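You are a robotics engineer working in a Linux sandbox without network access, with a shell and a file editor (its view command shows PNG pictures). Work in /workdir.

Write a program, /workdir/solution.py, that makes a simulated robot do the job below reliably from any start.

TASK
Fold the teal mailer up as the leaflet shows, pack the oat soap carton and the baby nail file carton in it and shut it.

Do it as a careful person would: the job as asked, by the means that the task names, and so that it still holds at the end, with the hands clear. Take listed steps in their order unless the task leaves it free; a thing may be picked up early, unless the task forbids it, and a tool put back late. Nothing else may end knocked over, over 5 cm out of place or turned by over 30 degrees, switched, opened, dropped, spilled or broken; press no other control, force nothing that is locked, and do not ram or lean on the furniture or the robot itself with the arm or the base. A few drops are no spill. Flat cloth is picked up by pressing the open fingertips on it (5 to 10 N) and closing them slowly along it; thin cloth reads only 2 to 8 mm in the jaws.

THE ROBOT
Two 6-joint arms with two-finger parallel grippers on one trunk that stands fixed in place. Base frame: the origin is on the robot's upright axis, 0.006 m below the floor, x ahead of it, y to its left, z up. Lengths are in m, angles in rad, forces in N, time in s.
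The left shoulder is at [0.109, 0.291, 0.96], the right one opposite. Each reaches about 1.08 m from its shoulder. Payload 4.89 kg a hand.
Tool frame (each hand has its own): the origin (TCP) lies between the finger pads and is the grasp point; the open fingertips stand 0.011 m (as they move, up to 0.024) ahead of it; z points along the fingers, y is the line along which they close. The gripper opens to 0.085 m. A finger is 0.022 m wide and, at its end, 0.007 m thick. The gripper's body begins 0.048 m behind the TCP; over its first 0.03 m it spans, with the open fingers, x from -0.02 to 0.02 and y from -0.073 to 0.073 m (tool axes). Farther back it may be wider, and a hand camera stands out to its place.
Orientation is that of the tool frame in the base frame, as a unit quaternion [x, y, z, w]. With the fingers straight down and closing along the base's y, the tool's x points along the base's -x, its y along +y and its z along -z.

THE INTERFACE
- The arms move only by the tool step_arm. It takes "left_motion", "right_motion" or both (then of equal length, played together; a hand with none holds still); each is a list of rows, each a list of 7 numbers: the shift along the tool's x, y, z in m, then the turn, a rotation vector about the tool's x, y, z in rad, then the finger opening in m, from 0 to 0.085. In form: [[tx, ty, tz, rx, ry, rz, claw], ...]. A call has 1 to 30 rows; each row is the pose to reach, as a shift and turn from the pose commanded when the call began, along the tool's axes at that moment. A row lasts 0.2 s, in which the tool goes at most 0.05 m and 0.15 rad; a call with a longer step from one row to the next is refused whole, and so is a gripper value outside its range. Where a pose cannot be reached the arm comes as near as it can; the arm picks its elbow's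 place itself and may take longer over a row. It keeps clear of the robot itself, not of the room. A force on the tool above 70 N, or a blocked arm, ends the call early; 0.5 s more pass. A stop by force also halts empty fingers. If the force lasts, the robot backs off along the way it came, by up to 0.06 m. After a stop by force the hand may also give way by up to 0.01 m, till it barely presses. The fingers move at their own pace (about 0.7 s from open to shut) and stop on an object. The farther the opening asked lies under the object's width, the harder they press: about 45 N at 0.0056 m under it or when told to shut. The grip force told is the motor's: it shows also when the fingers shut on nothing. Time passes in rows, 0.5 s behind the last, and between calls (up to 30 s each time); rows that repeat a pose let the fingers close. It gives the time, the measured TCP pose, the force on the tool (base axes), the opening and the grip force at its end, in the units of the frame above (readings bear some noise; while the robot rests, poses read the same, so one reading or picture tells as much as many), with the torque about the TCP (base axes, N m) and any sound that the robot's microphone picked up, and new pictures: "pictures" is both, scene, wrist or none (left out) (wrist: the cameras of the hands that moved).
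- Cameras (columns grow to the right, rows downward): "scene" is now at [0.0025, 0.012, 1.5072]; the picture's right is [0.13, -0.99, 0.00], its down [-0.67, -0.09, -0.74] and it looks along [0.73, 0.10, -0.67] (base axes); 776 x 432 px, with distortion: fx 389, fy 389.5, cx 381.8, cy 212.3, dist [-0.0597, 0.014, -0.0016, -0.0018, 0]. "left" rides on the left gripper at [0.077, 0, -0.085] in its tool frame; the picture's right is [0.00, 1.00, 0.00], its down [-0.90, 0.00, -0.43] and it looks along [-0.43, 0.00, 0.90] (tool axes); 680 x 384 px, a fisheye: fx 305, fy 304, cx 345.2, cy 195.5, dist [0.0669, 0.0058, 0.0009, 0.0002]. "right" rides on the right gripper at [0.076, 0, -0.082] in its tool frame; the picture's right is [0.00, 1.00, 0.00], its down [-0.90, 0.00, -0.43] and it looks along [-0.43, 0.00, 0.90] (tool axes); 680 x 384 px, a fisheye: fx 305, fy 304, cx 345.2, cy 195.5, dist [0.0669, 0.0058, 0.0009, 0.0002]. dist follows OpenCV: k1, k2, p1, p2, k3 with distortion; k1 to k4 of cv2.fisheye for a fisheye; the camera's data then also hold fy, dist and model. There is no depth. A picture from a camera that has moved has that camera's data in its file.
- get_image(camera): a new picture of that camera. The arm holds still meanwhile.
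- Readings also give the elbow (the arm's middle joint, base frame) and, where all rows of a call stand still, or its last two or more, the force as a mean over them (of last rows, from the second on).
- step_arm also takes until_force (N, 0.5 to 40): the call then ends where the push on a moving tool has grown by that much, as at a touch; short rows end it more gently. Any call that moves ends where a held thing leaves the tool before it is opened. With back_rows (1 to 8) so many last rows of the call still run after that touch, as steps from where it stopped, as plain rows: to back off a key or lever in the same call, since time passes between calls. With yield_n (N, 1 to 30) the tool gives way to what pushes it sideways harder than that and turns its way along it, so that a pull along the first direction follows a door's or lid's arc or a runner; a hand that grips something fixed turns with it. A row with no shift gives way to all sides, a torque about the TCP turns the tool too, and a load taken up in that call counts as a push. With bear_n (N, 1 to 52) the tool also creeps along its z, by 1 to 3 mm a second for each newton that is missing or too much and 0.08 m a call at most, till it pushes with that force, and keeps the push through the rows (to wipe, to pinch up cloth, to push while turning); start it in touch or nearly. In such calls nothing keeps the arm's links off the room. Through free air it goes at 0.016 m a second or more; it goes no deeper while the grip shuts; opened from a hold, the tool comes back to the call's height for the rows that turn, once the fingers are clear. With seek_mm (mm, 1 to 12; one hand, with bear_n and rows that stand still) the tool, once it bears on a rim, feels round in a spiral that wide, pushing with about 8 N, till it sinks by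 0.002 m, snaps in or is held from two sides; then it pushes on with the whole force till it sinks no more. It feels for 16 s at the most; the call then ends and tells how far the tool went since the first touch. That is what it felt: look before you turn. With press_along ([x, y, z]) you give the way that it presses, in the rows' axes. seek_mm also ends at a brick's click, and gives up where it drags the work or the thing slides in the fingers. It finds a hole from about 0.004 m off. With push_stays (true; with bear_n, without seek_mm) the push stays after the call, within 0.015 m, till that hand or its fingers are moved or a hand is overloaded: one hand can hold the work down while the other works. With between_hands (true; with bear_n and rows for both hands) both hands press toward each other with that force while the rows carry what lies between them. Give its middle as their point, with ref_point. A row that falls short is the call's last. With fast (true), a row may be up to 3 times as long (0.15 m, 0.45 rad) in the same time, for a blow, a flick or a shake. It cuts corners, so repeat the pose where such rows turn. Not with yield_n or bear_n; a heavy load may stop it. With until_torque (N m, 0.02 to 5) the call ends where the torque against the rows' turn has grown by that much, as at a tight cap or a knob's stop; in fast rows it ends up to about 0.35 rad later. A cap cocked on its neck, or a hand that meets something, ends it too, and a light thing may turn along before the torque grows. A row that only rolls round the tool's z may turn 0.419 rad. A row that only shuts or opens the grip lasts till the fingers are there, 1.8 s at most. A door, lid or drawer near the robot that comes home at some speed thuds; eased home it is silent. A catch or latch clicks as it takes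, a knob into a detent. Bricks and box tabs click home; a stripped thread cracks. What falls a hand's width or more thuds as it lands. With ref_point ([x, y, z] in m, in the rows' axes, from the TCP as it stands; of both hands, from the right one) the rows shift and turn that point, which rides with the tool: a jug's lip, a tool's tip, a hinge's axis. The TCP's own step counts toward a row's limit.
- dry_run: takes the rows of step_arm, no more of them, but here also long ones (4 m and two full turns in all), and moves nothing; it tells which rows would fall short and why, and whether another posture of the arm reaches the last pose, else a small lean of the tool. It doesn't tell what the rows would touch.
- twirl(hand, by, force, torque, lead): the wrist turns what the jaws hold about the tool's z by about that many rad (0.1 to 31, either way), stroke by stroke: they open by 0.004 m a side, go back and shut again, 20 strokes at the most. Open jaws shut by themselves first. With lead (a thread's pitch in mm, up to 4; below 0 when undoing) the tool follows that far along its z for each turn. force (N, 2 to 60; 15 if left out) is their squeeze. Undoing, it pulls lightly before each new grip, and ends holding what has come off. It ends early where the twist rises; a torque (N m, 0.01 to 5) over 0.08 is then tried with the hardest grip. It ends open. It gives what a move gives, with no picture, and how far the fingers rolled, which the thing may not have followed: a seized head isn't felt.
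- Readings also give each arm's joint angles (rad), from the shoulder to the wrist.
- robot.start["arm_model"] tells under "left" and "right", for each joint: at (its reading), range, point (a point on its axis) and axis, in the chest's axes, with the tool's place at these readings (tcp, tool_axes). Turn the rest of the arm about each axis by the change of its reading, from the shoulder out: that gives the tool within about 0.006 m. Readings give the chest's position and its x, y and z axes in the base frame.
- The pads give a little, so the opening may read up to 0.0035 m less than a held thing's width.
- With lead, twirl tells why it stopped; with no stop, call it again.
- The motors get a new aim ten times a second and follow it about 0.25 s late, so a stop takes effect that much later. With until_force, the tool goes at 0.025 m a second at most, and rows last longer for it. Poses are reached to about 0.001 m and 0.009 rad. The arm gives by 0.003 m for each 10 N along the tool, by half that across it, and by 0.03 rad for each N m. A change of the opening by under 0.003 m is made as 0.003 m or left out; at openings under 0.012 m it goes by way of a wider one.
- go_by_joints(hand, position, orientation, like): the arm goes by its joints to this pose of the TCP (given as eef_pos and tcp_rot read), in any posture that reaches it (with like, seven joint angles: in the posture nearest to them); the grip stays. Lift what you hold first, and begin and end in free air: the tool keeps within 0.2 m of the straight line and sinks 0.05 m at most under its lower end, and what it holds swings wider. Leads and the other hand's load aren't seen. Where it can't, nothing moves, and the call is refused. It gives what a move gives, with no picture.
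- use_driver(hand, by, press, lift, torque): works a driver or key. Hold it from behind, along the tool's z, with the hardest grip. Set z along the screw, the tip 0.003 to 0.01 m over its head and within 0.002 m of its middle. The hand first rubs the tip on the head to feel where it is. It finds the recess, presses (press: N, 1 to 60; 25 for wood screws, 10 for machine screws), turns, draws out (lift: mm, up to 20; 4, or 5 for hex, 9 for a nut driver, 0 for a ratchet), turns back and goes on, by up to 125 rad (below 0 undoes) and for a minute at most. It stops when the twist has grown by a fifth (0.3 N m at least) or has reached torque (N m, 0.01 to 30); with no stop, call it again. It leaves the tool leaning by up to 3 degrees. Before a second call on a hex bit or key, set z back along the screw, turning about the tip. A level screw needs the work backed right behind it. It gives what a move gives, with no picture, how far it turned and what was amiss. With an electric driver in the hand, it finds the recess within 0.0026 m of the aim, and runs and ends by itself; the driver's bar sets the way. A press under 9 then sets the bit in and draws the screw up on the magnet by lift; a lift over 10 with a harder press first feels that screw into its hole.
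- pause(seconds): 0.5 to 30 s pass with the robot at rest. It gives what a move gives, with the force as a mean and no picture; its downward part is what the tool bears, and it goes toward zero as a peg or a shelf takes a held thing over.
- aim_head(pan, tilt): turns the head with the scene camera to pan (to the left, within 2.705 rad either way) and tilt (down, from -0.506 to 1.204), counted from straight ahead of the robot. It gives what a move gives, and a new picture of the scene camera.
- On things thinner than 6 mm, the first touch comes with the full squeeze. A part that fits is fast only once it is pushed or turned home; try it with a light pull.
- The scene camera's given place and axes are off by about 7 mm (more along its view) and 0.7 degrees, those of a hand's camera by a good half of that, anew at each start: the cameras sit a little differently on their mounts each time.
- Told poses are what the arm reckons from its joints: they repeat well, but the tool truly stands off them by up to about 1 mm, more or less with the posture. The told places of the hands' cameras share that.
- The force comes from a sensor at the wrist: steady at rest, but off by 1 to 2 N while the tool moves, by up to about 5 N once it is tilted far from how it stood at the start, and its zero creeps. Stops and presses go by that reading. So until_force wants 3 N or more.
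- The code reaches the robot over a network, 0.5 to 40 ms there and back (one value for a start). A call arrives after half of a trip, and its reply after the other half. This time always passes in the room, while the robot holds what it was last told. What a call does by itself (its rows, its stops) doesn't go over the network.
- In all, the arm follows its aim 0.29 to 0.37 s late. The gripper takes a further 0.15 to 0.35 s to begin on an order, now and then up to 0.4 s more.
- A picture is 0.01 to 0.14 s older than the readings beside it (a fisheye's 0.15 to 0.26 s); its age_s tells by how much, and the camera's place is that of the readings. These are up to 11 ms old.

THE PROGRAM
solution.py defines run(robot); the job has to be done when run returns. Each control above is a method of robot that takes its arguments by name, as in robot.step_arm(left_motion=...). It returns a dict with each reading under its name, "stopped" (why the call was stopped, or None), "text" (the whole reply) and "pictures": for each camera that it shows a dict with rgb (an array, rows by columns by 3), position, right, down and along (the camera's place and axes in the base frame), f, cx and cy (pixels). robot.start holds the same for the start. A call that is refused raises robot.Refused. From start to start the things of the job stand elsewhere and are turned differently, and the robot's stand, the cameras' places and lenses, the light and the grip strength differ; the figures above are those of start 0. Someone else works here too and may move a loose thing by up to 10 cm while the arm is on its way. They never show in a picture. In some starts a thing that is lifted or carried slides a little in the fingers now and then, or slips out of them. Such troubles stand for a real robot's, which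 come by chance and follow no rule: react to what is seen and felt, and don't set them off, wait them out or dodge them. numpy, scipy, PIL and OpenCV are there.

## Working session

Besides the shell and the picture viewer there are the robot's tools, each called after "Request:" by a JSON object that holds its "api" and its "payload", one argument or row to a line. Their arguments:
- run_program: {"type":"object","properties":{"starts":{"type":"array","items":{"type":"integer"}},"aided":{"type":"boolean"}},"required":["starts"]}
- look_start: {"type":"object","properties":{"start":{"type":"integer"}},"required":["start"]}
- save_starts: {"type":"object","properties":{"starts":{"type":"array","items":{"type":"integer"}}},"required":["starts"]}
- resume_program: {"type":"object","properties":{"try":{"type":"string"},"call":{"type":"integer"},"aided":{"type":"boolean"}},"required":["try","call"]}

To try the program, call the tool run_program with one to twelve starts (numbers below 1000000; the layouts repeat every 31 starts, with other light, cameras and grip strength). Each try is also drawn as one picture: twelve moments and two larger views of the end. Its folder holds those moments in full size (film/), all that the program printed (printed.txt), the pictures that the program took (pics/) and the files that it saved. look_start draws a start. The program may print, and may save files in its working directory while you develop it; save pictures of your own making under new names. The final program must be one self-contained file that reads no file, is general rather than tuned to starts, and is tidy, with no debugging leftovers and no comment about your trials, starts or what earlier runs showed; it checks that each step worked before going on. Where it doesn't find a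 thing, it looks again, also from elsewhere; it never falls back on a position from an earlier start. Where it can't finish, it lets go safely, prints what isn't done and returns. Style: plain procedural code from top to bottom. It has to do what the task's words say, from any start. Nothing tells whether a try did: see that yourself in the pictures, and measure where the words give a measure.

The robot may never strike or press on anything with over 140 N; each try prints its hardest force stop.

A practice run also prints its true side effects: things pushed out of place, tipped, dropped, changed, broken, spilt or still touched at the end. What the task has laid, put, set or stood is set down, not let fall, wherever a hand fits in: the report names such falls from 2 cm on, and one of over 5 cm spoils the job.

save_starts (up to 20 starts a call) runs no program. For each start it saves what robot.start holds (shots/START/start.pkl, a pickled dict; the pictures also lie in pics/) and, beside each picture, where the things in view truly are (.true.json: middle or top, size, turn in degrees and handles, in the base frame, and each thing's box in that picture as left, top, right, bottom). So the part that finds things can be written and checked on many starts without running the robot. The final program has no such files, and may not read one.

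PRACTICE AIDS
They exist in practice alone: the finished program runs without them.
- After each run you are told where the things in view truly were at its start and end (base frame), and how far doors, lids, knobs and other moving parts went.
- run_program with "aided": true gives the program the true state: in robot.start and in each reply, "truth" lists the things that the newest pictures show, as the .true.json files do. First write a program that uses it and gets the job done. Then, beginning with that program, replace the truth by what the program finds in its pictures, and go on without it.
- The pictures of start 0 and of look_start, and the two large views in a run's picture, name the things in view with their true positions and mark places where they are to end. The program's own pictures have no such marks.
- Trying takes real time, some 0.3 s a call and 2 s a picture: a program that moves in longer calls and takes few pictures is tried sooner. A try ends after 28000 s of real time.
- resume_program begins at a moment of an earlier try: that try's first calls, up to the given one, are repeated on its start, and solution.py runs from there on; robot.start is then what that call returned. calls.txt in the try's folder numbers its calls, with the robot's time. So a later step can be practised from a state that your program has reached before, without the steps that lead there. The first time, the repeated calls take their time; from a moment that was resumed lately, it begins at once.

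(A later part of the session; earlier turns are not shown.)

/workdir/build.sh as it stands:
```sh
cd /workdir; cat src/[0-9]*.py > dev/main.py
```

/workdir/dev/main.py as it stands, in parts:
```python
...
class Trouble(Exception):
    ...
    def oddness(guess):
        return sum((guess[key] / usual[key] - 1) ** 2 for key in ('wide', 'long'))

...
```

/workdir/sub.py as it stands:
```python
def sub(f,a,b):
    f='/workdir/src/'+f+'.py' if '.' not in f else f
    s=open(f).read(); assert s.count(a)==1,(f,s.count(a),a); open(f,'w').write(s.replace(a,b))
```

```bash
cd /workdir && python3 - <<'E'
from sub import sub
sub('35_cartons',"oddness(carton) < .07","oddness(carton) < .06")
sub('35_cartons',"if .8 < min(a, b) / size['wide'] < 1.25 and .8 < max(a, b)","if .88 < min(a, b) / size['wide'] < 1.25 and .88 < max(a, b)")
E
sh build.sh; python3 t24.py | grep -v "^ "; python3 t25.py 07 08 093 | grep -v " old "; cat src/30_fit.py src/50_place.py
```

```text
341_right (array([38.2, 12.9,  3. ]), np.True_)
351_left (array([39.5, 10.6,  3. ]), np.True_)
357_right (array([37.4, 11.6,  3. ]), np.True_)
look_for oat  new 155 none 1 false 0 mean [ 1.7  0.4  0.1 -1.7 -1.7] sd [1.  0.8 0.5 0.9 1.1] max [3.8 3.7 1.2 3.9 4.1]
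look_for baby new 176 none 4 false 0 mean [ 1.4  0.2  0.  -1.4 -1.4] sd [1.9 1.  0.6 1.2 3. ] max [10.7  3.4  2.2  5.8 23. ]
look_inside oat  new 71 none 0 false 0 mean [ 1.6  0.4  0.   1.8 -0.2] sd [0.7 0.9 0.4 1.  0.9] max [3.1 2.6 1.1 4.1 2.2]
look_inside baby new 72 none 0 false 0 mean [ 1.   0.3  0.1  1.4 -0.4] sd [0.8 0.8 0.4 1.  0.8] max [3.  2.3 1.4 3.3 2.2]
reach_round oat  new 75 none 0 false 0 mean [ 0.6  0.3 -0.1 -0.5 -2. ] sd [1.1 1.  0.4 0.5 1.3] max [4.7 2.8 0.8 1.7 5.8]
reach_round baby new 94 none 0 false 0 mean [ 0.6 -0.1 -0.1 -0.2 -1.3] sd [1.1 1.  0.4 0.5 1.1] max [4.  2.9 1.3 1.5 7.2]
oat soap carton [46. 69. 19.] [54. 81. 23.]
baby nail file carton [42. 79. 17.] [49. 92. 19.]
083_start227/v246.pkl baby look_for [ -5.7   0.3  -1.3  -0.8 -13.5] [ -5.7   0.3  -1.3  -0.8 -13.5]
083_start227/v254.pkl baby look_for [ -4.8  -0.4  -1.1  -1.  -11.2] [ -4.8  -0.4  -1.1  -1.  -11.2]
083_start227/v262.pkl baby look_for [ -5.2   0.4  -0.9  -1.5 -12.2] [ -5.2   0.4  -0.9  -1.5 -12.2]
083_start227/v270.pkl baby look_for [-23.7  -0.2  -1.6  -1.2 -16. ] [-10.7  -0.2  -1.6  -0.6 -23. ]
083_start227/v294.pkl baby look_for [ -7.9   0.5  -1.1  -0.8 -18.2] [ -7.9   0.5  -1.1  -0.8 -18.2]
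083_start233/v245.pkl baby reach_round [ 0.9  0.4 -0.2 -0.8 -1.5] [-0.6 -2.1 -0.5 -0.8 -7.2]
# ---------------------------------------------------------------- finding the mailer in pictures

def agreement(views, state):
    """How many rays show teal where this state has the mailer, and how many should but don't."""
    panels, shown, missing = folded(state), 0, 0
    for view in views:
        eye, axes = camera_pose(view, state)
        ways = view['rays'] @ axes
        near = np.linalg.norm(np.cross(ways, to_room([0, 50, 50], state) - eye), axis=1) < 270
        face, depth = cast(panels, eye, ways[near])
        hit = face >= 0
        teal = view['ray_teal'][near][hit][unhidden(screens(view, state), eye, ways[near][hit], depth[hit])]
        shown, missing = shown + teal.sum(), missing + (~teal).sum()
    return shown, missing


def score(views, **changes):
    return np.subtract(*agreement(views, {**known, **changes}))


def covers(views, slack=.12):
    shown, missing = agreement(views, known)
    return missing < slack * shown


def climb(merit, state, steps, halvings, least_gain=0):
    """Steps the named measures of the state, in ever smaller steps, for as long as its merit grows."""
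    best = merit(state)
    for scale in .5 ** np.arange(halvings):
        before = None
        while before != best:
            before = best
            for key, step in steps.items():
                for value in state[key] + np.array([1, -1]) * step * scale:
                    found = merit({**state, key: value})
                    if found > best + least_gain:
                        best, state[key] = found, value
                        break
    return best


def search(views, steps, halvings=3):
    climb(lambda state: score(views, **state), known, steps, halvings, 1)


def on_panels(panels, owners, spots):
    axes, origins = (np.array([panel[i] for panel in panels])[owners] for i in (0, 1))
    return np.einsum('nij,nj->ni', axes, spots) + origins


def edge_matches(view, panels, span):
    """Pairs spots on the rims of the teal faces with the place, within span pixels, where the teal ends."""
    eye, camera = camera_pose(view)
    rim = []
    for index, (axes, origin, outline) in enumerate(panels):
        facing = np.sign(axes[:, 2] @ (eye - origin))
        for a, b in zip(outline, np.roll(outline, -1, 0)):
            count, way = int(np.linalg.norm(b - a) / 4), unit(b - a) * facing
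            rim += [(index, *a + (b - a) * (i + 1) / (count + 1), facing * CARD / 2, *way, 0) for i in range(count)]
    rim = np.array(rim)
    owners, spots = rim[:, 0].astype(int), rim[:, 1:4]
    points = on_panels(panels, owners, spots)
    pixels = project(view, points)
    normals = unit(project(view, on_panels(panels, owners, spots + rim[:, 4:])) - pixels + 1e-9) @ [[0, 1], [-1, 0]]
    keep = in_picture(view, pixels, span + 4) & (unit(points - eye) @ camera[2] > .4)
    keep &= unhidden(screens(view, known), eye, unit(points - eye), np.linalg.norm(points - eye, axis=1))
    if keep.any():
        inside, outside = (cast(panels, eye, camera_rays(view, (pixels + k * normals)[keep]) @ camera)[0]
                           for k in (-3, 2))
        keep[keep] = (inside == owners[keep]) & (outside < 0)
    owners, spots, pixels, normals = owners[keep], spots[keep], pixels[keep], normals[keep]
    offsets = np.arange(-span - 2, span + 2.1, .25)
    line = pixels[:, None] + offsets[:, None] * normals[:, None]
    teal = ndimage.gaussian_filter1d(sample(view['teal'], line), 2.5, axis=1)
    ends = (np.roll(sample(view['mask'], line), 8, 1) > .5) & (np.roll(teal, -8, 1) < .5 * np.roll(teal, 8, 1))
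    drop = (np.roll(teal, 1, 1) - np.roll(teal, -1, 1)) * ends * (abs(offsets) <= span)
    peaks = drop * (drop >= np.roll(drop, 1, 1)) * (drop >= np.roll(drop, -1, 1)) / (1 + (offsets / span) ** 2)
    found = peaks.max(1) > 1
    seen = pixels + offsets[peaks.argmax(1), None] * normals
    return owners[found], spots[found], seen[found], normals[found], len(found)


def refine(views, spreads, spans=(14, 9, 5, 3, 3)):
    """Fits the named measures, each known to about its spread, to the edges. Gives the share of edges that fit."""
    keys, spread = list(spreads), np.array(list(spreads.values()))
    prior = np.array([known.setdefault(key, 0.) for key in keys])
    for span in spans:
        matches = [edge_matches(view, folded(known), span) for view in views]

        def misses(state):
            panels = folded(state)
            return np.concatenate([((project(view, on_panels(panels, owners, spots), state) - seen) * normals).sum(1)
                                   for view, (owners, spots, seen, normals, _) in zip(views, matches)])

        miss, values = misses(known), np.array([known[key] for key in keys])
        slopes = np.array([(misses({**known, key: known[key] + .01}) - miss) / .01 for key in keys]).T
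        change = np.zeros(len(keys))
        for width in np.geomspace(span, max(.7, span / 5), 5):
            weighted = slopes.T / (1 + ((miss + slopes @ change) / width) ** 2) ** 2 / 4
            change = -np.linalg.solve(weighted @ slopes + np.diag(spread ** -2.),
                                      weighted @ miss + (values - prior) / spread ** 2)
        known.update(zip(keys, values + change))
    return (abs(misses(known)) < 2).sum() / max(30, sum(match[4] for match in matches))


def find_blank(view):
    """Fits the flat blank to the teal patches, largest first; a patch's size gives a first height of the table."""
    eye, axes = camera_pose(view)
    parts = [cv2.moments(np.float32(panel[3])) for panel in pattern(known).values()]
    area, moment = (sum(part[key] for part in parts) for key in ('m00', 'm01'))
    contours = cv2.findContours(np.uint8(view['mask']), cv2.RETR_EXTERNAL, cv2.CHAIN_APPROX_NONE)[0]
    for contour in sorted(contours, key=cv2.contourArea, reverse=True)[:8]:
        ways = camera_rays(view, contour) @ axes
        if cv2.contourArea(contour) < 2000 or ways[:, 2].max() > -.2:
            continue
        patch = cv2.moments(np.float32(ways[:, :2] / -ways[:, 2:]))
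        middle = eye + np.sqrt(area / patch['m00'] ** 3) * np.array([patch['m10'], patch['m01'], -patch['m00']])
        guesses = [dict(zip('xyz', middle - turn('z', yaw).apply([0, moment / area, 0])), yaw=yaw)
                   for yaw in range(-270, 90, 15)]
        known.update(max(guesses, key=lambda guess: score([view], **guess)))
        search([view], dict(x=16, y=16, z=16, yaw=6))
        if score([view]) > 200 and refine([view], dict(x=50, y=50, z=50, yaw=10)) > .7:
            return True
    return False


def top_view(view, x, y, z):
    """The picture's colours, as logarithms, at these places on a level plane; NaN where they can't be seen."""
    points = np.stack([x, y, np.full(x.shape, z)], -1)
    pixels = project(view, points)
    colours = np.log(8 + np.stack([sample(np.float32(view['rgb'][..., i]), pixels) for i in range(3)], -1))
    teal = sample(cv2.dilate(view['mask'], np.ones((5, 5))), pixels) > 0
    return np.where((in_picture(view, pixels) & ~teal)[..., None], colours, np.nan)


def find_table_edge(view):
    """The near edge of the table's top as (a point on it, the way into the table), or None."""
    inward, sideways = np.meshgrid(np.arange(-380., -30, 2), np.arange(-400., 401, 12), indexing='ij')
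    lines = []
    for heading in np.arange(-40, 40.1, .5):
        c, s = cosd(heading), sind(heading)
        red = top_view(view, known['x'] + c * inward - s * sideways, known['y'] + s * inward + c * sideways, known['z'])[..., 0]
        rise = np.clip(np.roll(red, -2, 0) - np.roll(red, 2, 0), -.3, .3)[2:-2]
        rise = np.nansum(rise, 1) / np.maximum(np.isfinite(rise).sum(1), 20)
        lines.append(((np.maximum(rise, 0) ** 3).sum(), heading, red))
    _, heading, red = max(lines, key=lambda line: line[0])
    level = np.exp(np.ma.median(np.ma.masked_invalid(red), axis=1).filled(0))
    rise = np.gradient(level)
    foot = np.argmax(ndimage.uniform_filter1d(rise, 15)[8:-8]) + 8
    peaks = [i for i in range(foot - 7, min(foot + 14, len(rise) - 1))
             if rise[i - 1] <= rise[i] >= rise[i + 1] and rise[i] > .3 * rise[foot - 7:foot + 8].max()]
    if not peaks:
        return None
    way = np.array([cosd(heading), sind(heading)])
    return np.array([known['x'], known['y']]) + way * inward[peaks[-1], 0], way


def find_tray(view, edge):
    """The corners of the white tray, an oblong that is bluer than the wood all round it, or None."""
    x, y = np.meshgrid(np.arange(350., 1300, 4), np.arange(-900., 900, 4), indexing='ij')
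    colours = top_view(view, x, y, known['z'] + 5)
    blue = colours[..., 2] - colours[..., :2].mean(-1)
    inward = (x - edge[0][0]) * edge[1][0] + (y - edge[0][1]) * edge[1][1]
    wood = (inward > 0) & (np.hypot(x - known['x'], y - known['y']) < 400)
    light = colours[..., 2] > np.nanmedian(colours[..., 2][wood]) - .3
    blue = np.float32(np.where(light & (inward > 0), np.clip(blue - np.nanmedian(blue[wood]), -.05, .3), 0))
    i, j = 4 * np.mgrid[-40:41, -40:41]
    trays = []
    for angle in range(0, 180, 5):
        u, v = i * cosd(angle) + j * sind(angle), j * cosd(angle) - i * sind(angle)
        steps = []
        for out, along, half in ((u - 105, v, 70), (-u - 105, v, 70), (v - 70, u, 105), (-v - 70, u, 105)):
            inner, outer = ((abs(out + offset) < 9) & (abs(along) < half) for offset in (12, -15))
            steps.append(cv2.filter2D(blue, -1, inner / inner.sum() - outer / outer.sum()))
        contrast = (np.min(steps, 0) * np.mean(np.maximum(steps, 0), 0)) * (inward > 60) * (inward < 520)
        best = np.unravel_index(contrast.argmax(), x.shape)
        trays.append((contrast[best], (x[best], y[best]), angle))
    contrast, middle, angle = max(trays)
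    return cv2.boxPoints((middle, (215, 145), angle)) if contrast > .04 ** 2 else None


# ---------------------------------------------------------------- laying the blank ready

def begin(robot):
    arm.robot, arm.now, arm.model = robot, robot.start, robot.start['arm_model']
    arm.aim = {hand: measured(hand) for hand in (LEFT, RIGHT)}
    known.clear()
    known.update(dict.fromkeys(HINGES, 0.), wide=93.3, deep=56.5, high=63., locked=[], packed=[])


def clear_view(*hands):
    """Takes these arms out of the head camera's view of the table."""
    height = max(arm.robot.start[f'{hand}_eef_pos'][2] for hand in (LEFT, RIGHT)) * 1000
    travel({hand: [(np.array([450, -SIDE[hand] * 560, height]), turn('z', -90) * DOWN, 84)] for hand in hands})


def survey():
    """Finds the blank, the table's near edge and the tray."""
    clear_view(LEFT, RIGHT)
    pan, tilt = arm.now['head pan, tilt']
    for more_pan, more_tilt in ((0, 0), (-.3, .1), (.3, .1), (-.7, 0), (.7, 0), (0, -.2)):
        if more_pan or more_tilt:
            arm.robot.aim_head(pan=pan + more_pan, tilt=min(1.2, tilt + more_tilt))
        view, = take_views('scene')
        if find_blank(view):
            known['edge'] = find_table_edge(view)
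            known['tray'] = find_tray(view, known['edge']) if known['edge'] else None
            if known['tray'] is not None:
                return view
    raise Trouble('the flat mailer, the table edge and the tray were not all found')


def finger_room():
    """Where a finger may have to come down beside the right flap, allowing for the mailer's creep under the folding."""
    return [[known['wide'] + 2 * known['high'] + 40, y, 0] for y in (-25, 0, 25, 50)]


def tray_clearance(outline, state=known):
    return -max(cv2.pointPolygonTest(known['tray'], point[:2].tolist(), True) for point in to_room(outline, state))


def from_edge(point):
    """How far in from the table's near edge a point of the room lies."""
    return (point[:2] - known['edge'][0]) @ known['edge'][1]


def along_edge(sideways, inward, skew=0):
    """A place for the mailer: so far to the left of where it is, so far in from the table's edge, and square to it."""
    way, here = known['edge'][1], np.array([known['x'], known['y']])
    x, y = here + way * (inward - from_edge(here)) + sideways * np.array([-way[1], way[0]])
    return dict(x=x, y=y, z=known['z'], yaw=np.degrees(np.arctan2(way[1], way[0])) - 90 + skew)


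def best_place(outline, work, inwards):
    """The nearest place, clear of the tray, where the hands reach these (hand, point, tool) of the work to come."""
    places = []
    for sideways in range(-220, 201, 10):
        for inward in inwards:
            for skew in range(-12, 9, 4):
                place = along_edge(sideways, inward, skew)
                spare = min(spare_reach(hand, pose(point, tool, state=place)) for hand, point, tool in work)
                places.append((min(spare, 90) - abs(sideways) / 10 - abs(skew) + inward / 5, place))
    for _, place in sorted(places, key=lambda entry: -entry[0]):
        if tray_clearance(outline, place) > 15:
            return place
    raise Trouble('there is no room for the mailer beside the tray')


def places_between(*stops):
    places = []
    for a, b in zip(stops, stops[1:]):
        count = int(max(np.hypot(b['x'] - a['x'], b['y'] - a['y']) / 12, abs(b['yaw'] - a['yaw']) / 4))
        places += [{key: a[key] + (b[key] - a[key]) * share for key in ('x', 'y', 'z', 'yaw')}
                   for share in np.linspace(0, 1, count + 2)[1:]]
    return places


def measure_blank(scene, views):
    """Fits the blank's place and size, and how the cameras sit, to all these views. Tells whether they agree."""
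    search(views[:2], dict(x=8, y=8, z=8, yaw=2))
    spreads = dict(x=30, y=30, z=30, yaw=5)
    for camera in (LEFT, RIGHT, 'scene'):
        spreads.update(zip(mount_keys(camera), (8, 8, 20, .8, .8, .8) if camera == 'scene' else (4, 4, 6, .5, .5, .5)))
    refine(views + [scene], spreads, (20, 14, 9, 5))
    if refine(views + [scene], dict(spreads, **dict.fromkeys(('wide', 'deep', 'high'), len(views) / 4)), (5, 3, 3)) < .7:
        return False
    known['edge'] = find_table_edge(scene) or known['edge']
    tray = find_tray(scene, known['edge'])
    known['tray'] = known['tray'] if tray is None else tray
    return covers([scene])


def in_corner(stance, clear, z, place=known, gap=44):
    """A pad, so far clear of the card, in the inside corner between a side wall and an ear at this end."""
    s, end, heading, lean = stance
    point = [s * (known['wide'] + 50 + 11 * sind(heading) + clear), end * (known['deep'] + 2 + 11 * cosd(heading) + clear), z]
    return pose(point, turn('z', s * end * heading) * turn('y', s * lean) * DOWN, gap, (0, -s * gap / 2, 0), place)


def over_corner(stance):
    return in_corner((*stance[:3], stance[3] + 14), 12, 125, gap=84)


def corner_cost(stance):
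    s, _, heading, lean = stance
    spare = min(spare_reach(HAND[s], target) for target in (in_corner(stance, 12, 0), over_corner(stance)))
    tcp, tool, gap = in_corner(stance, 12, 0)
    inward = from_edge(tcp + tool.apply([0, -s * gap / 2, finger_end(gap)]))
    return 10 * max(0, 15 - spare) + 3 * max(0, 25 - inward) + lean + heading / 6


def slide_blank(scene):
    """Cages the blank between two fingers, set in opposite inside corners of it, and slides it to its best place."""
    w, d, h = known['wide'], known['deep'], known['high']
    outline = [[*point, 0] for panel in pattern(known).values() for point in panel[3]] + finger_room()
    work = [(LEFT, [-w, 2 * d + h + 10, 30], turn('y', -8) * DOWN), (LEFT, [-45, 18, 100], DOWN), (RIGHT, [w, 0, 100], DOWN)]
    cages = [{hand: min(((s, s * end, heading, lean) for heading in (0, 45, 90) for lean in range(8, 45, 4)), key=corner_cost)
              for s, hand in HAND.items()} for end in (-1, 1)]
    cage = min(cages, key=lambda cage: sum(map(corner_cost, cage.values()))).items()
    travel({hand: [over_corner(stance)] for hand, stance in cage})
    if not measure_blank(scene, take_views(LEFT, RIGHT)):
        return None
    goal = best_place(outline, work, [d + 38])
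    ways = [places_between(known, goal)]
    for sideways in (0, 40, 80, 120):
        stop = along_edge(sideways, d + 45)
        ways.append(places_between(known, dict(stop, yaw=known['yaw']), dict(stop, yaw=goal['yaw']), goal))
    way = max(ways, key=lambda way: min(12, *(tray_clearance(outline, place) for place in way[len(way) // 8:])))
    travel({hand: [in_corner(stance, 12, 20)] for hand, stance in cage})
    table = {}
    for hand, stance in cage:
        touch_down(hand, in_corner(stance, 12, -20))
        table[hand] = where(hand, (0, -SIDE[hand] * 22, 0))[2] - .9
    travel({hand: [in_corner(stance, 0, table[hand], place) for place in [known, *way, goal, goal]]
            + [in_corner(stance, 8, z, goal) for z in (table[hand] + 3, 120)] for hand, stance in cage})
    return goal


def lay_blank_ready():
    """Brings the blank to where both arms reach it, with its front wall standing out over the table's edge."""
    scene = survey()
    for _ in range(4):
        goal = slide_blank(scene)
        scene = survey()
        if not goal or np.hypot(goal['x'] - known['x'], goal['y'] - known['y']) > 25:
            continue
        views = []
        for (x, y, z), heading, lean in (
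                ((130, -20, 190), 0, 8), ((170, 30, 160), 90, 12), ((170, -40, 110), 45, 15), ((200, -80, 180), 15, 30)):
            travel({hand: [pose([s * x, y, z], turn('y', s * lean) * turn('z', s * heading) * DOWN, 84)]
                    for s, hand in HAND.items()})
            views += take_views(LEFT, RIGHT)
        if (measure_blank(scene, views) and abs(goal['yaw'] - known['yaw']) < 5
                and abs(from_edge(to_room([0, 0, 0])) - known['deep'] - 38) < 9):
            return
    raise Trouble('the blank did not slide to where it can be folded')
```

```bash
cd /workdir && sh build.sh && wc -l dev/main.py && diff dev/main.py solution.py
```

```text
1574 dev/main.py
428c428
< def fit_carton(view, tint, carton, usual, steps, glare=255):
---
> def fit_carton(view, tint, carton, steps, glare=255):
429a430,431
>     usual = dict(carton)
> 
438c440
<     return np.percentile(contrast[seen], 25) if seen.mean() > .18 and oddness(carton) < .06 else 0
---
>     return np.percentile(contrast[seen], 25) if seen.mean() > .18 and oddness(carton) < .05 else 0
444c446
<     return seen if fit_carton(view, carton_tint(view, name), seen, carton, steps, 180) > .02 else None
---
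>     return seen if fit_carton(view, carton_tint(view, name), seen, steps, 180) > .02 else None
450c452
<     tint, size, usual, as_seen = carton_tint(view, name), USUAL_SIZE[name], [], []
---
>     tint, size, guesses = carton_tint(view, name), USUAL_SIZE[name], []
463,468c465,467
<                 usual += [dict(size, x=x, y=y, z=foot, yaw=yaw + more) for more in (0, 90)]
<                 if .88 < min(a, b) / size['wide'] < 1.25 and .88 < max(a, b) / size['long'] < 1.25:
<                     as_seen.append(dict(usual[-1 if a > b else -2], wide=min(a, b) - 1, long=max(a, b) - 1))
<     guesses = [guess for kind in (usual, as_seen)
<                for guess in sorted(kind, key=lambda guess: rim_contrast(view, tint, guess)[2].mean())[-3:]]
<     fits = [fit_carton(view, tint, guess, size, dict(x=4, y=4, yaw=6, wide=4, long=4)) for guess in guesses]
---
>                 guesses += [dict(size, x=x, y=y, z=foot, yaw=yaw + more) for more in (0, 90)]
>     guesses.sort(key=lambda guess: -rim_contrast(view, tint, guess)[2].mean())
>     fits = [fit_carton(view, tint, guess, dict(x=4, y=4, yaw=6, wide=4, long=4)) for guess in guesses[:4]]
1147c1146
<     return abs(x).max() < known['wide'] - 15 and 6 - known['deep'] < y.min() and y.max() < known['deep'] + 4
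---
>     return abs(x).max() < known['wide'] - 15 and 6 - known['deep'] < y.min() and y.max() < known['deep']
1263c1262
<     while gap > carton['wide'] - 6:
---
>     while gap > carton['wide'] - 3:
```

```bash
cd /workdir && cp dev/main.py solution.py && cp dev/main.py dev/cand097.py && python3 -m pyflakes solution.py; python3 -c "import solution; print('ok')"; python3 -c "
for l in [7,1,2,4,5,8,10,11,13,18,20,28,29]:
    print(l,[s for s in range(700,770) if s%31==l])"
```

```text
ok
7 [720, 751]
1 [714, 745]
2 [715, 746]
4 [717, 748]
5 [718, 749]
8 [721, 752]
10 [723, 754]
11 [724, 755]
13 [726, 757]
18 [700, 731, 762]
20 [702, 733, 764]
28 [710, 741]
29 [711, 742]
python3.13: No module named pyflakes
```

Request:
{"api": "run_program", "payload": {
  "starts": [720,714,715,717,718,721,723,724,726,700,702,710]
}}

```text
start 720: the program ran to its end; ended at 672 s after 375 calls; force stops 0; side effects: none; picture: runs/097_start720/film.png
truly, at the start (base frame, m): teal mailer middle [0.695, 0.113, 0.744], turned -83.0 degrees; oat soap carton middle [0.799, -0.226, 0.757], turned -106.0 degrees; teal mailer inside top [0.699, 0.114, 0.746], turned -83.0 degrees; baby nail file carton middle [0.772, -0.317, 0.755], turned -106.0 degrees; teal mailer left outer wall middle [0.68, 0.237, 0.744], turned to 0.0 degrees (shut 90.0, open 0.0); teal mailer left wall top middle [0.676, 0.272, 0.744], turned to -0.0 degrees (shut 90.0, open 0.0); teal mailer left back ear middle [0.767, 0.237, 0.744], turned to 0.0 degrees (shut 90.0, open 0.0); teal mailer left inner wall middle [0.672, 0.306, 0.744], turned to -0.0 degrees (shut 90.0, open 0.0); teal mailer left front ear middle [0.595, 0.217, 0.744], turned to -0.0 degrees (shut 90.0, open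 0.0); gift tray middle [0.785, -0.271, 0.747], turned -106.0 degrees; teal mailer back wall middle [0.782, 0.124, 0.744], turned to -0.0 degrees (shut 90.0, open 0.0); teal mailer left lid wing middle [0.856, 0.238, 0.744], turned to 0.0 degrees (shut 90.0, open 0.0); teal mailer front wall middle [0.608, 0.103, 0.744], turned to -0.0 degrees (shut 90.0, open 0.0); teal mailer right inner wall middle [0.718, -0.08, 0.744], turned to -0.0 degrees (shut 90.0, open 0.0); teal mailer lid middle [0.868, 0.134, 0.744], turned to -0.0 degrees (shut 90.0, open 0.0); teal mailer right wall top middle [0.714, -0.046, 0.744], turned to -0.0 degrees (shut 90.0, open 0.0)
truly, at the end (base frame, m): teal mailer middle [0.656, 0.119, 0.744], turned -92.0 degrees; teal mailer right wall top middle [0.653, 0.029, 0.807], turned to 92.5 degrees (shut 90.0, open 0.0); teal mailer left wall top middle [0.66, 0.209, 0.807], turned to 93.5 degrees (shut 90.0, open 0.0); teal mailer right outer wall middle [0.653, 0.026, 0.776], turned to 89.6 degrees (shut 90.0, open 0.0); teal mailer left outer wall middle [0.66, 0.213, 0.776], turned to 89.6 degrees (shut 90.0, open 0.0); teal mailer right lid wing middle [0.654, 0.036, 0.782], turned to 87.9 degrees (shut 90.0, open 0.0); teal mailer right inner wall middle [0.653, 0.032, 0.776], turned to 87.9 degrees (shut 90.0, open 0.0); teal mailer left inner wall middle [0.66, 0.205, 0.776], turned to 85.9 degrees (shut 90.0, open 0.0); teal mailer lid middle [0.657, 0.119, 0.805], turned to 91.2 degrees (shut 90.0, open 0.0); teal mailer front wall middle [0.599, 0.121, 0.775], turned to 89.3 degrees (shut 90.0, open 0.0); gift tray middle [0.785, -0.271, 0.747], turned -106.0 degrees
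truly, parts that move: teal mailer left outer wall turns from 90 (shut) to 0 (open) degrees: 0 at the start, 0 to 90.5 on the way, 89.6 at the end; teal mailer left wall top turns from 90 (shut) to 0 (open) degrees: -0 at the start, -0.3 to 95.1 on the way, 93.5 at the end; teal mailer left back ear turns from 90 (shut) to 0 (open) degrees: 0 at the start, 0 to 144.5 on the way, 89.5 at the end; teal mailer left inner wall turns from 90 (shut) to 0 (open) degrees: -0 at the start, -0 to 139.5 on the way, 85.9 at the end; teal mailer left front ear turns from 90 (shut) to 0 (open) degrees: -0 at the start, -0 to 144.1 on the way, 89.5 at the end; teal mailer back wall turns from 90 (shut) to 0 (open) degrees: -0 at the start, -0 to 133.8 on the way, 91.1 at the end; teal mailer left lid wing turns from 90 (shut) to 0 (open) degrees: 0 at the start, 0 to 94.5 on the way, 89 at the end; teal mailer front wall turns from 90 (shut) to 0 (open) degrees: -0 at the start, -0 to 130.3 on the way, 89.3 at the end
The mailer is folded, packed and shut.

start 714: the program ran to its end; ended at 642 s after 373 calls; force stops 0; side effects: none; picture: runs/097_start714/film.png
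truly, at the start (base frame, m): teal mailer middle [0.728, -0.158, 0.734], turned -135.0 degrees; oat soap carton middle [0.726, -0.555, 0.747], turned 90.0 degrees; teal mailer inside top [0.731, -0.161, 0.735], turned -135.0 degrees; baby nail file carton middle [0.726, -0.466, 0.745], turned 90.0 degrees; gift tray middle [0.726, -0.511, 0.737], turned 90.0 degrees; teal mailer right inner wall middle [0.592, -0.296, 0.734], turned to -0.0 degrees (shut 90.0, open 0.0); teal mailer right wall top middle [0.616, -0.271, 0.734], turned to -0.0 degrees (shut 90.0, open 0.0); teal mailer right back ear middle [0.709, -0.3, 0.734], turned to 0.0 degrees (shut 90.0, open 0.0); teal mailer front wall middle [0.666, -0.096, 0.734], turned to -0.0 degrees (shut 90.0, open 0.0); teal mailer right lid wing middle [0.779, -0.356, 0.734], turned to 0.0 degrees (shut 90.0, open 0.0); teal mailer right outer wall middle [0.64, -0.247, 0.734], turned to 0.0 degrees (shut 90.0, open 0.0); teal mailer left front ear middle [0.748, -0.015, 0.734], turned to -0.0 degrees (shut 90.0, open 0.0); teal mailer right front ear middle [0.586, -0.179, 0.734], turned to -0.0 degrees (shut 90.0, open 0.0); teal mailer left outer wall middle [0.816, -0.069, 0.734], turned to 0.0 degrees (shut 90.0, open 0.0); teal mailer left wall top middle [0.841, -0.044, 0.734], turned to -0.0 degrees (shut 90.0, open 0.0); teal mailer lid middle [0.852, -0.28, 0.734], turned to -0.0 degrees (shut 90.0, open 0.0)
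truly, at the end (base frame, m): teal mailer middle [0.757, 0.002, 0.734], turned -104.0 degrees; teal mailer right wall top middle [0.736, -0.085, 0.796], turned to 94.0 degrees (shut 90.0, open 0.0); teal mailer left wall top middle [0.778, 0.09, 0.797], turned to 91.9 degrees (shut 90.0, open 0.0); teal mailer right outer wall middle [0.735, -0.089, 0.765], turned to 89.6 degrees (shut 90.0, open 0.0); teal mailer left outer wall middle [0.778, 0.093, 0.765], turned to 89.6 degrees (shut 90.0, open 0.0); teal mailer right lid wing middle [0.738, -0.078, 0.771], turned to 88.0 degrees (shut 90.0, open 0.0); teal mailer right inner wall middle [0.736, -0.082, 0.765], turned to 86.3 degrees (shut 90.0, open 0.0); teal mailer left inner wall middle [0.777, 0.086, 0.765], turned to 87.5 degrees (shut 90.0, open 0.0); teal mailer lid middle [0.757, 0.002, 0.794], turned to 91.3 degrees (shut 90.0, open 0.0); teal mailer front wall middle [0.701, 0.016, 0.765], turned to 89.3 degrees (shut 90.0, open 0.0); gift tray middle [0.726, -0.511, 0.737], turned 90.0 degrees
truly, parts that move: teal mailer right inner wall turns from 90 (shut) to 0 (open) degrees: -0 at the start, -0 to 140.8 on the way, 86.3 at the end; teal mailer right wall top turns from 90 (shut) to 0 (open) degrees: -0 at the start, -0.2 to 94.3 on the way, 94 at the end; teal mailer right back ear turns from 90 (shut) to 0 (open) degrees: 0 at the start, 0 to 142.7 on the way, 89.5 at the end; teal mailer front wall turns from 90 (shut) to 0 (open) degrees: -0 at the start, -0 to 128.4 on the way, 89.3 at the end; teal mailer right lid wing turns from 90 (shut) to 0 (open) degrees: 0 at the start, 0 to 94.1 on the way, 88 at the end; teal mailer right outer wall turns from 90 (shut) to 0 (open) degrees: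 0 at the start, 0 to 90.5 on the way, 89.6 at the end; teal mailer left front ear turns from 90 (shut) to 0 (open) degrees: -0 at the start, -0 to 143.1 on the way, 89.5 at the end; teal mailer right front ear turns from 90 (shut) to 0 (open) degrees: -0 at the start, -0 to 142.7 on the way, 89.5 at the end
The mailer is folded, packed and shut.

start 715: the program ran to its end; ended at 664 s after 374 calls; force stops 0; side effects: none; picture: runs/097_start715/film.png
truly, at the start (base frame, m): teal mailer middle [0.698, 0.174, 0.75], turned -65.0 degrees; oat soap carton middle [0.667, -0.31, 0.763], turned -38.0 degrees; teal mailer inside top [0.701, 0.175, 0.752], turned -65.0 degrees; baby nail file carton middle [0.739, -0.366, 0.761], turned -38.0 degrees; gift tray middle [0.703, -0.338, 0.754], turned -38.0 degrees; teal mailer front wall middle [0.618, 0.137, 0.75], turned to -0.0 degrees (shut 90.0, open 0.0); teal mailer left front ear middle [0.57, 0.241, 0.75], turned to -0.0 degrees (shut 90.0, open 0.0); teal mailer left outer wall middle [0.645, 0.287, 0.75], turned to -0.0 degrees (shut 90.0, open 0.0); teal mailer right front ear middle [0.668, 0.033, 0.75], turned to -0.0 degrees (shut 90.0, open 0.0); teal mailer left wall top middle [0.63, 0.318, 0.75], turned to -0.0 degrees (shut 90.0, open 0.0); teal mailer back wall middle [0.777, 0.211, 0.75], turned to -0.0 degrees (shut 90.0, open 0.0); teal mailer right outer wall middle [0.75, 0.06, 0.75], turned to 0.0 degrees (shut 90.0, open 0.0); teal mailer left back ear middle [0.727, 0.314, 0.75], turned to 0.0 degrees (shut 90.0, open 0.0); teal mailer left inner wall middle [0.615, 0.35, 0.75], turned to -0.0 degrees (shut 90.0, open 0.0); teal mailer right wall top middle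 [0.765, 0.029, 0.75], turned to -0.0 degrees (shut 90.0, open 0.0); teal mailer right back ear middle [0.825, 0.106, 0.75], turned to 0.0 degrees (shut 90.0, open 0.0)
truly, at the end (base frame, m): teal mailer middle [0.695, 0.178, 0.75], turned -95.0 degrees; teal mailer left wall top middle [0.704, 0.268, 0.813], turned to 93.5 degrees (shut 90.0, open 0.0); teal mailer right wall top middle [0.687, 0.088, 0.813], turned to 91.6 degrees (shut 90.0, open 0.0); teal mailer left outer wall middle [0.704, 0.271, 0.782], turned to 89.6 degrees (shut 90.0, open 0.0); teal mailer right outer wall middle [0.687, 0.085, 0.782], turned to 89.6 degrees (shut 90.0, open 0.0); teal mailer right lid wing middle [0.689, 0.095, 0.788], turned to 87.9 degrees (shut 90.0, open 0.0); teal mailer left inner wall middle [0.704, 0.264, 0.782], turned to 85.9 degrees (shut 90.0, open 0.0); teal mailer right inner wall middle [0.687, 0.091, 0.782], turned to 88.8 degrees (shut 90.0, open 0.0); teal mailer lid middle [0.696, 0.178, 0.811], turned to 91.2 degrees (shut 90.0, open 0.0); teal mailer front wall middle [0.639, 0.183, 0.781], turned to 89.2 degrees (shut 90.0, open 0.0); gift tray middle [0.703, -0.338, 0.754], turned -38.0 degrees
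truly, parts that move: teal mailer front wall turns from 90 (shut) to 0 (open) degrees: -0 at the start, -0 to 129.5 on the way, 89.2 at the end; teal mailer left front ear turns from 90 (shut) to 0 (open) degrees: -0 at the start, -0 to 145.3 on the way, 89.5 at the end; teal mailer left outer wall turns from 90 (shut) to 0 (open) degrees: -0 at the start, -0 to 90.5 on the way, 89.6 at the end; teal mailer right front ear turns from 90 (shut) to 0 (open) degrees: -0 at the start, -0 to 141.5 on the way, 89.5 at the end; teal mailer left wall top turns from 90 (shut) to 0 (open) degrees: -0 at the start, -0.2 to 95 on the way, 93.5 at the end; teal mailer back wall turns from 90 (shut) to 0 (open) degrees: -0 at the start, -0 to 134 on the way, 91.1 at the end; teal mailer right outer wall turns from 90 (shut) to 0 (open) degrees: 0 at the start, 0 to 90.5 on the way, 89.6 at the end; teal mailer left back ear turns from 90 (shut) to 0 (open) degrees: 0 at the start, 0 to 144.5 on the way, 89.5 at the end
The mailer is folded, packed and shut.

start 717: the program ran to its end; ended at 682 s after 375 calls; force stops 0; side effects: none; picture: runs/097_start717/film.png
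truly, at the start (base frame, m): teal mailer middle [0.656, 0.315, 0.734], turned -77.0 degrees; oat soap carton middle [0.824, -0.005, 0.747], turned -129.0 degrees; teal mailer inside top [0.66, 0.316, 0.736], turned -77.0 degrees; baby nail file carton middle [0.766, -0.076, 0.745], turned -129.0 degrees; teal mailer left inner wall middle [0.614, 0.505, 0.734], turned to -0.0 degrees (shut 90.0, open 0.0); teal mailer left wall top middle [0.621, 0.471, 0.734], turned to -0.0 degrees (shut 90.0, open 0.0); teal mailer left outer wall middle [0.629, 0.437, 0.734], turned to 0.0 degrees (shut 90.0, open 0.0); teal mailer left front ear middle [0.547, 0.408, 0.734], turned to -0.0 degrees (shut 90.0, open 0.0); teal mailer left back ear middle [0.716, 0.446, 0.734], turned to 0.0 degrees (shut 90.0, open 0.0); gift tray middle [0.795, -0.041, 0.738], turned -129.0 degrees; teal mailer front wall middle [0.571, 0.296, 0.734], turned to -0.0 degrees (shut 90.0, open 0.0); teal mailer right inner wall middle [0.699, 0.126, 0.734], turned to -0.0 degrees (shut 90.0, open 0.0); teal mailer back wall middle [0.742, 0.335, 0.734], turned to -0.0 degrees (shut 90.0, open 0.0); teal mailer left lid wing middle [0.804, 0.456, 0.734], turned to 0.0 degrees (shut 90.0, open 0.0); teal mailer right front ear middle [0.597, 0.184, 0.734], turned to -0.0 degrees (shut 90.0, open 0.0); teal mailer right wall top middle [0.691, 0.159, 0.734], turned to -0.0 degrees (shut 90.0, open 0.0)
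truly, at the end (base frame, m): teal mailer middle [0.673, 0.266, 0.734], turned -86.0 degrees; teal mailer left wall top middle [0.666, 0.356, 0.797], turned to 92.0 degrees (shut 90.0, open 0.0); teal mailer right wall top middle [0.68, 0.176, 0.797], turned to 92.8 degrees (shut 90.0, open 0.0); teal mailer left outer wall middle [0.666, 0.359, 0.766], turned to 89.6 degrees (shut 90.0, open 0.0); teal mailer right outer wall middle [0.68, 0.173, 0.766], turned to 89.6 degrees (shut 90.0, open 0.0); teal mailer right lid wing middle [0.68, 0.183, 0.772], turned to 87.9 degrees (shut 90.0, open 0.0); teal mailer right inner wall middle [0.68, 0.179, 0.766], turned to 87.6 degrees (shut 90.0, open 0.0); teal mailer left inner wall middle [0.666, 0.352, 0.766], turned to 87.5 degrees (shut 90.0, open 0.0); teal mailer lid middle [0.673, 0.266, 0.795], turned to 91.2 degrees (shut 90.0, open 0.0); teal mailer front wall middle [0.616, 0.261, 0.765], turned to 89.3 degrees (shut 90.0, open 0.0); gift tray middle [0.795, -0.041, 0.738], turned -129.0 degrees
truly, parts that move: teal mailer left inner wall turns from 90 (shut) to 0 (open) degrees: -0 at the start, -0 to 140.8 on the way, 87.5 at the end; teal mailer left wall top turns from 90 (shut) to 0 (open) degrees: -0 at the start, -0.2 to 95.1 on the way, 92 at the end; teal mailer left outer wall turns from 90 (shut) to 0 (open) degrees: 0 at the start, 0 to 90.5 on the way, 89.6 at the end; teal mailer left front ear turns from 90 (shut) to 0 (open) degrees: -0 at the start, -0 to 143.4 on the way, 89.5 at the end; teal mailer left back ear turns from 90 (shut) to 0 (open) degrees: 0 at the start, 0 to 143.5 on the way, 89.5 at the end; teal mailer front wall turns from 90 (shut) to 0 (open) degrees: -0 at the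 start, -0 to 130 on the way, 89.3 at the end; teal mailer right inner wall turns from 90 (shut) to 0 (open) degrees: -0 at the start, -0 to 139.6 on the way, 87.6 at the end; teal mailer back wall turns from 90 (shut) to 0 (open) degrees: -0 at the start, -0 to 132.1 on the way, 91.1 at the end
The mailer is folded, packed and shut.

start 718: the program ran to its end; ended at 663 s after 380 calls; force stops 0; side effects: none; picture: runs/097_start718/film.png
truly, at the start (base frame, m): teal mailer middle [0.609, 0.355, 0.748], turned -38.0 degrees; oat soap carton middle [0.732, 0.027, 0.761], turned -41.0 degrees; teal mailer inside top [0.611, 0.358, 0.75], turned -38.0 degrees; baby nail file carton middle [0.802, -0.034, 0.761], turned -41.0 degrees; teal mailer left back ear middle [0.572, 0.494, 0.748], turned to 0.0 degrees (shut 90.0, open 0.0); teal mailer left lid wing middle [0.635, 0.557, 0.748], turned to 0.0 degrees (shut 90.0, open 0.0); teal mailer back wall middle [0.664, 0.424, 0.748], turned to -0.0 degrees (shut 90.0, open 0.0); teal mailer left outer wall middle [0.511, 0.433, 0.748], turned to 0.0 degrees (shut 90.0, open 0.0); teal mailer left wall top middle [0.483, 0.454, 0.748], turned to -0.0 degrees (shut 90.0, open 0.0); teal mailer lid middle [0.717, 0.492, 0.748], turned to -0.0 degrees (shut 90.0, open 0.0); teal mailer left inner wall middle [0.457, 0.476, 0.748], turned to -0.0 degrees (shut 90.0, open 0.0); teal mailer tuck flap middle [0.768, 0.557, 0.748], turned to -0.0 degrees (shut 90.0, open 0.0); teal mailer left front ear middle [0.465, 0.358, 0.748], turned to -0.0 degrees (shut 90.0, open 0.0); teal mailer right lid wing middle [0.8, 0.427, 0.748], turned to 0.0 degrees (shut 90.0, open 0.0); teal mailer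 right back ear middle [0.753, 0.352, 0.748], turned to 0.0 degrees (shut 90.0, open 0.0); teal mailer front wall middle [0.554, 0.286, 0.748], turned to -0.0 degrees (shut 90.0, open 0.0)
truly, at the end (base frame, m): teal mailer middle [0.67, 0.321, 0.748], turned -83.0 degrees; teal mailer right wall top middle [0.681, 0.232, 0.811], turned to 92.8 degrees (shut 90.0, open 0.0); teal mailer left wall top middle [0.659, 0.411, 0.811], turned to 93.0 degrees (shut 90.0, open 0.0); teal mailer right outer wall middle [0.682, 0.228, 0.78], turned to 89.6 degrees (shut 90.0, open 0.0); teal mailer left outer wall middle [0.658, 0.414, 0.78], turned to 89.6 degrees (shut 90.0, open 0.0); teal mailer right lid wing middle [0.681, 0.239, 0.786], turned to 87.9 degrees (shut 90.0, open 0.0); teal mailer right inner wall middle [0.681, 0.235, 0.78], turned to 87.6 degrees (shut 90.0, open 0.0); teal mailer left inner wall middle [0.659, 0.407, 0.78], turned to 86.7 degrees (shut 90.0, open 0.0); teal mailer lid middle [0.67, 0.321, 0.809], turned to 91.4 degrees (shut 90.0, open 0.0); teal mailer front wall middle [0.614, 0.314, 0.78], turned to 89.4 degrees (shut 90.0, open 0.0); gift tray middle [0.767, -0.003, 0.752], turned -41.0 degrees
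truly, parts that move: teal mailer left back ear turns from 90 (shut) to 0 (open) degrees: 0 at the start, -0.1 to 144.3 on the way, 89.5 at the end; teal mailer left lid wing turns from 90 (shut) to 0 (open) degrees: 0 at the start, 0 to 94.4 on the way, 88.7 at the end; teal mailer back wall turns from 90 (shut) to 0 (open) degrees: -0 at the start, -0 to 133.6 on the way, 91 at the end; teal mailer left outer wall turns from 90 (shut) to 0 (open) degrees: 0 at the start, 0 to 90.5 on the way, 89.6 at the end; teal mailer left wall top turns from 90 (shut) to 0 (open) degrees: -0 at the start, -0.3 to 94.9 on the way, 93 at the end; teal mailer lid turns from 90 (shut) to 0 (open) degrees: -0 at the start, -70.5 to 91.4 on the way, 91.4 at the end; teal mailer left inner wall turns from 90 (shut) to 0 (open) degrees: -0 at the start, -0 to 141.4 on the way, 86.7 at the end; teal mailer tuck flap turns from 90 (shut) to 0 (open) degrees: -0 at the start, -0 to 117.4 on the way, 88.2 at the end
The mailer is folded, packed and shut.

start 721: the program ran to its end; ended at 670 s after 376 calls; force stops 0; side effects: none; picture: runs/097_start721/film.png
truly, at the start (base frame, m): teal mailer middle [0.648, 0.282, 0.738], turned -46.0 degrees; oat soap carton middle [0.864, -0.102, 0.752], turned 56.0 degrees; teal mailer inside top [0.651, 0.285, 0.74], turned -46.0 degrees; baby nail file carton middle [0.922, -0.017, 0.75], turned 56.0 degrees; teal mailer left outer wall middle [0.562, 0.373, 0.738], turned to 0.0 degrees (shut 90.0, open 0.0); teal mailer left wall top middle [0.538, 0.398, 0.738], turned to -0.0 degrees (shut 90.0, open 0.0); teal mailer left back ear middle [0.631, 0.425, 0.738], turned to 0.0 degrees (shut 90.0, open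 0.0); teal mailer left front ear middle [0.506, 0.306, 0.738], turned to -0.0 degrees (shut 90.0, open 0.0); teal mailer left inner wall middle [0.514, 0.423, 0.738], turned to -0.0 degrees (shut 90.0, open 0.0); teal mailer back wall middle [0.712, 0.343, 0.738], turned to -0.0 degrees (shut 90.0, open 0.0); teal mailer front wall middle [0.585, 0.222, 0.738], turned to -0.0 degrees (shut 90.0, open 0.0); teal mailer right front ear middle [0.665, 0.139, 0.738], turned to -0.0 degrees (shut 90.0, open 0.0); teal mailer left lid wing middle [0.702, 0.479, 0.738], turned to 0.0 degrees (shut 90.0, open 0.0); teal mailer lid middle [0.774, 0.403, 0.738], turned to -0.0 degrees (shut 90.0, open 0.0); gift tray middle [0.893, -0.06, 0.742], turned 56.0 degrees; teal mailer right outer wall middle [0.735, 0.192, 0.738], turned to 0.0 degrees (shut 90.0, open 0.0)
truly, at the end (base frame, m): teal mailer middle [0.665, 0.266, 0.738], turned -75.0 degrees; teal mailer right wall top middle [0.688, 0.179, 0.801], turned to 92.9 degrees (shut 90.0, open 0.0); teal mailer left wall top middle [0.642, 0.353, 0.801], turned to 92.6 degrees (shut 90.0, open 0.0); teal mailer right outer wall middle [0.689, 0.176, 0.77], turned to 89.6 degrees (shut 90.0, open 0.0); teal mailer left outer wall middle [0.641, 0.356, 0.77], turned to 89.6 degrees (shut 90.0, open 0.0); teal mailer right lid wing middle [0.687, 0.186, 0.776], turned to 87.9 degrees (shut 90.0, open 0.0); teal mailer right inner wall middle [0.687, 0.182, 0.77], turned to 87.5 degrees (shut 90.0, open 0.0); teal mailer left inner wall middle [0.643, 0.35, 0.77], turned to 87.2 degrees (shut 90.0, open 0.0); teal mailer lid middle [0.665, 0.266, 0.799], turned to 91.2 degrees (shut 90.0, open 0.0); teal mailer front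 wall middle [0.61, 0.251, 0.77], turned to 89.2 degrees (shut 90.0, open 0.0); gift tray middle [0.893, -0.06, 0.742], turned 56.0 degrees
truly, parts that move: teal mailer left outer wall turns from 90 (shut) to 0 (open) degrees: 0 at the start, 0 to 90.5 on the way, 89.6 at the end; teal mailer left wall top turns from 90 (shut) to 0 (open) degrees: -0 at the start, -0.2 to 94.7 on the way, 92.6 at the end; teal mailer left back ear turns from 90 (shut) to 0 (open) degrees: 0 at the start, 0 to 143.6 on the way, 89.5 at the end; teal mailer left front ear turns from 90 (shut) to 0 (open) degrees: -0 at the start, -0 to 144.1 on the way, 89.5 at the end; teal mailer left inner wall turns from 90 (shut) to 0 (open) degrees: -0 at the start, -0 to 141.6 on the way, 87.2 at the end; teal mailer back wall turns from 90 (shut) to 0 (open) degrees: -0 at the start, -0 to 131.5 on the way, 91.2 at the end; teal mailer front wall turns from 90 (shut) to 0 (open) degrees: -0 at the start, -0 to 132.7 on the way, 89.2 at the end; teal mailer right front ear turns from 90 (shut) to 0 (open) degrees: -0 at the start, -0 to 141.8 on the way, 89.5 at the end
The mailer is folded, packed and shut.

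start 723: the program ran to its end; ended at 676 s after 378 calls; force stops 0; side effects: none; picture: runs/097_start723/film.png
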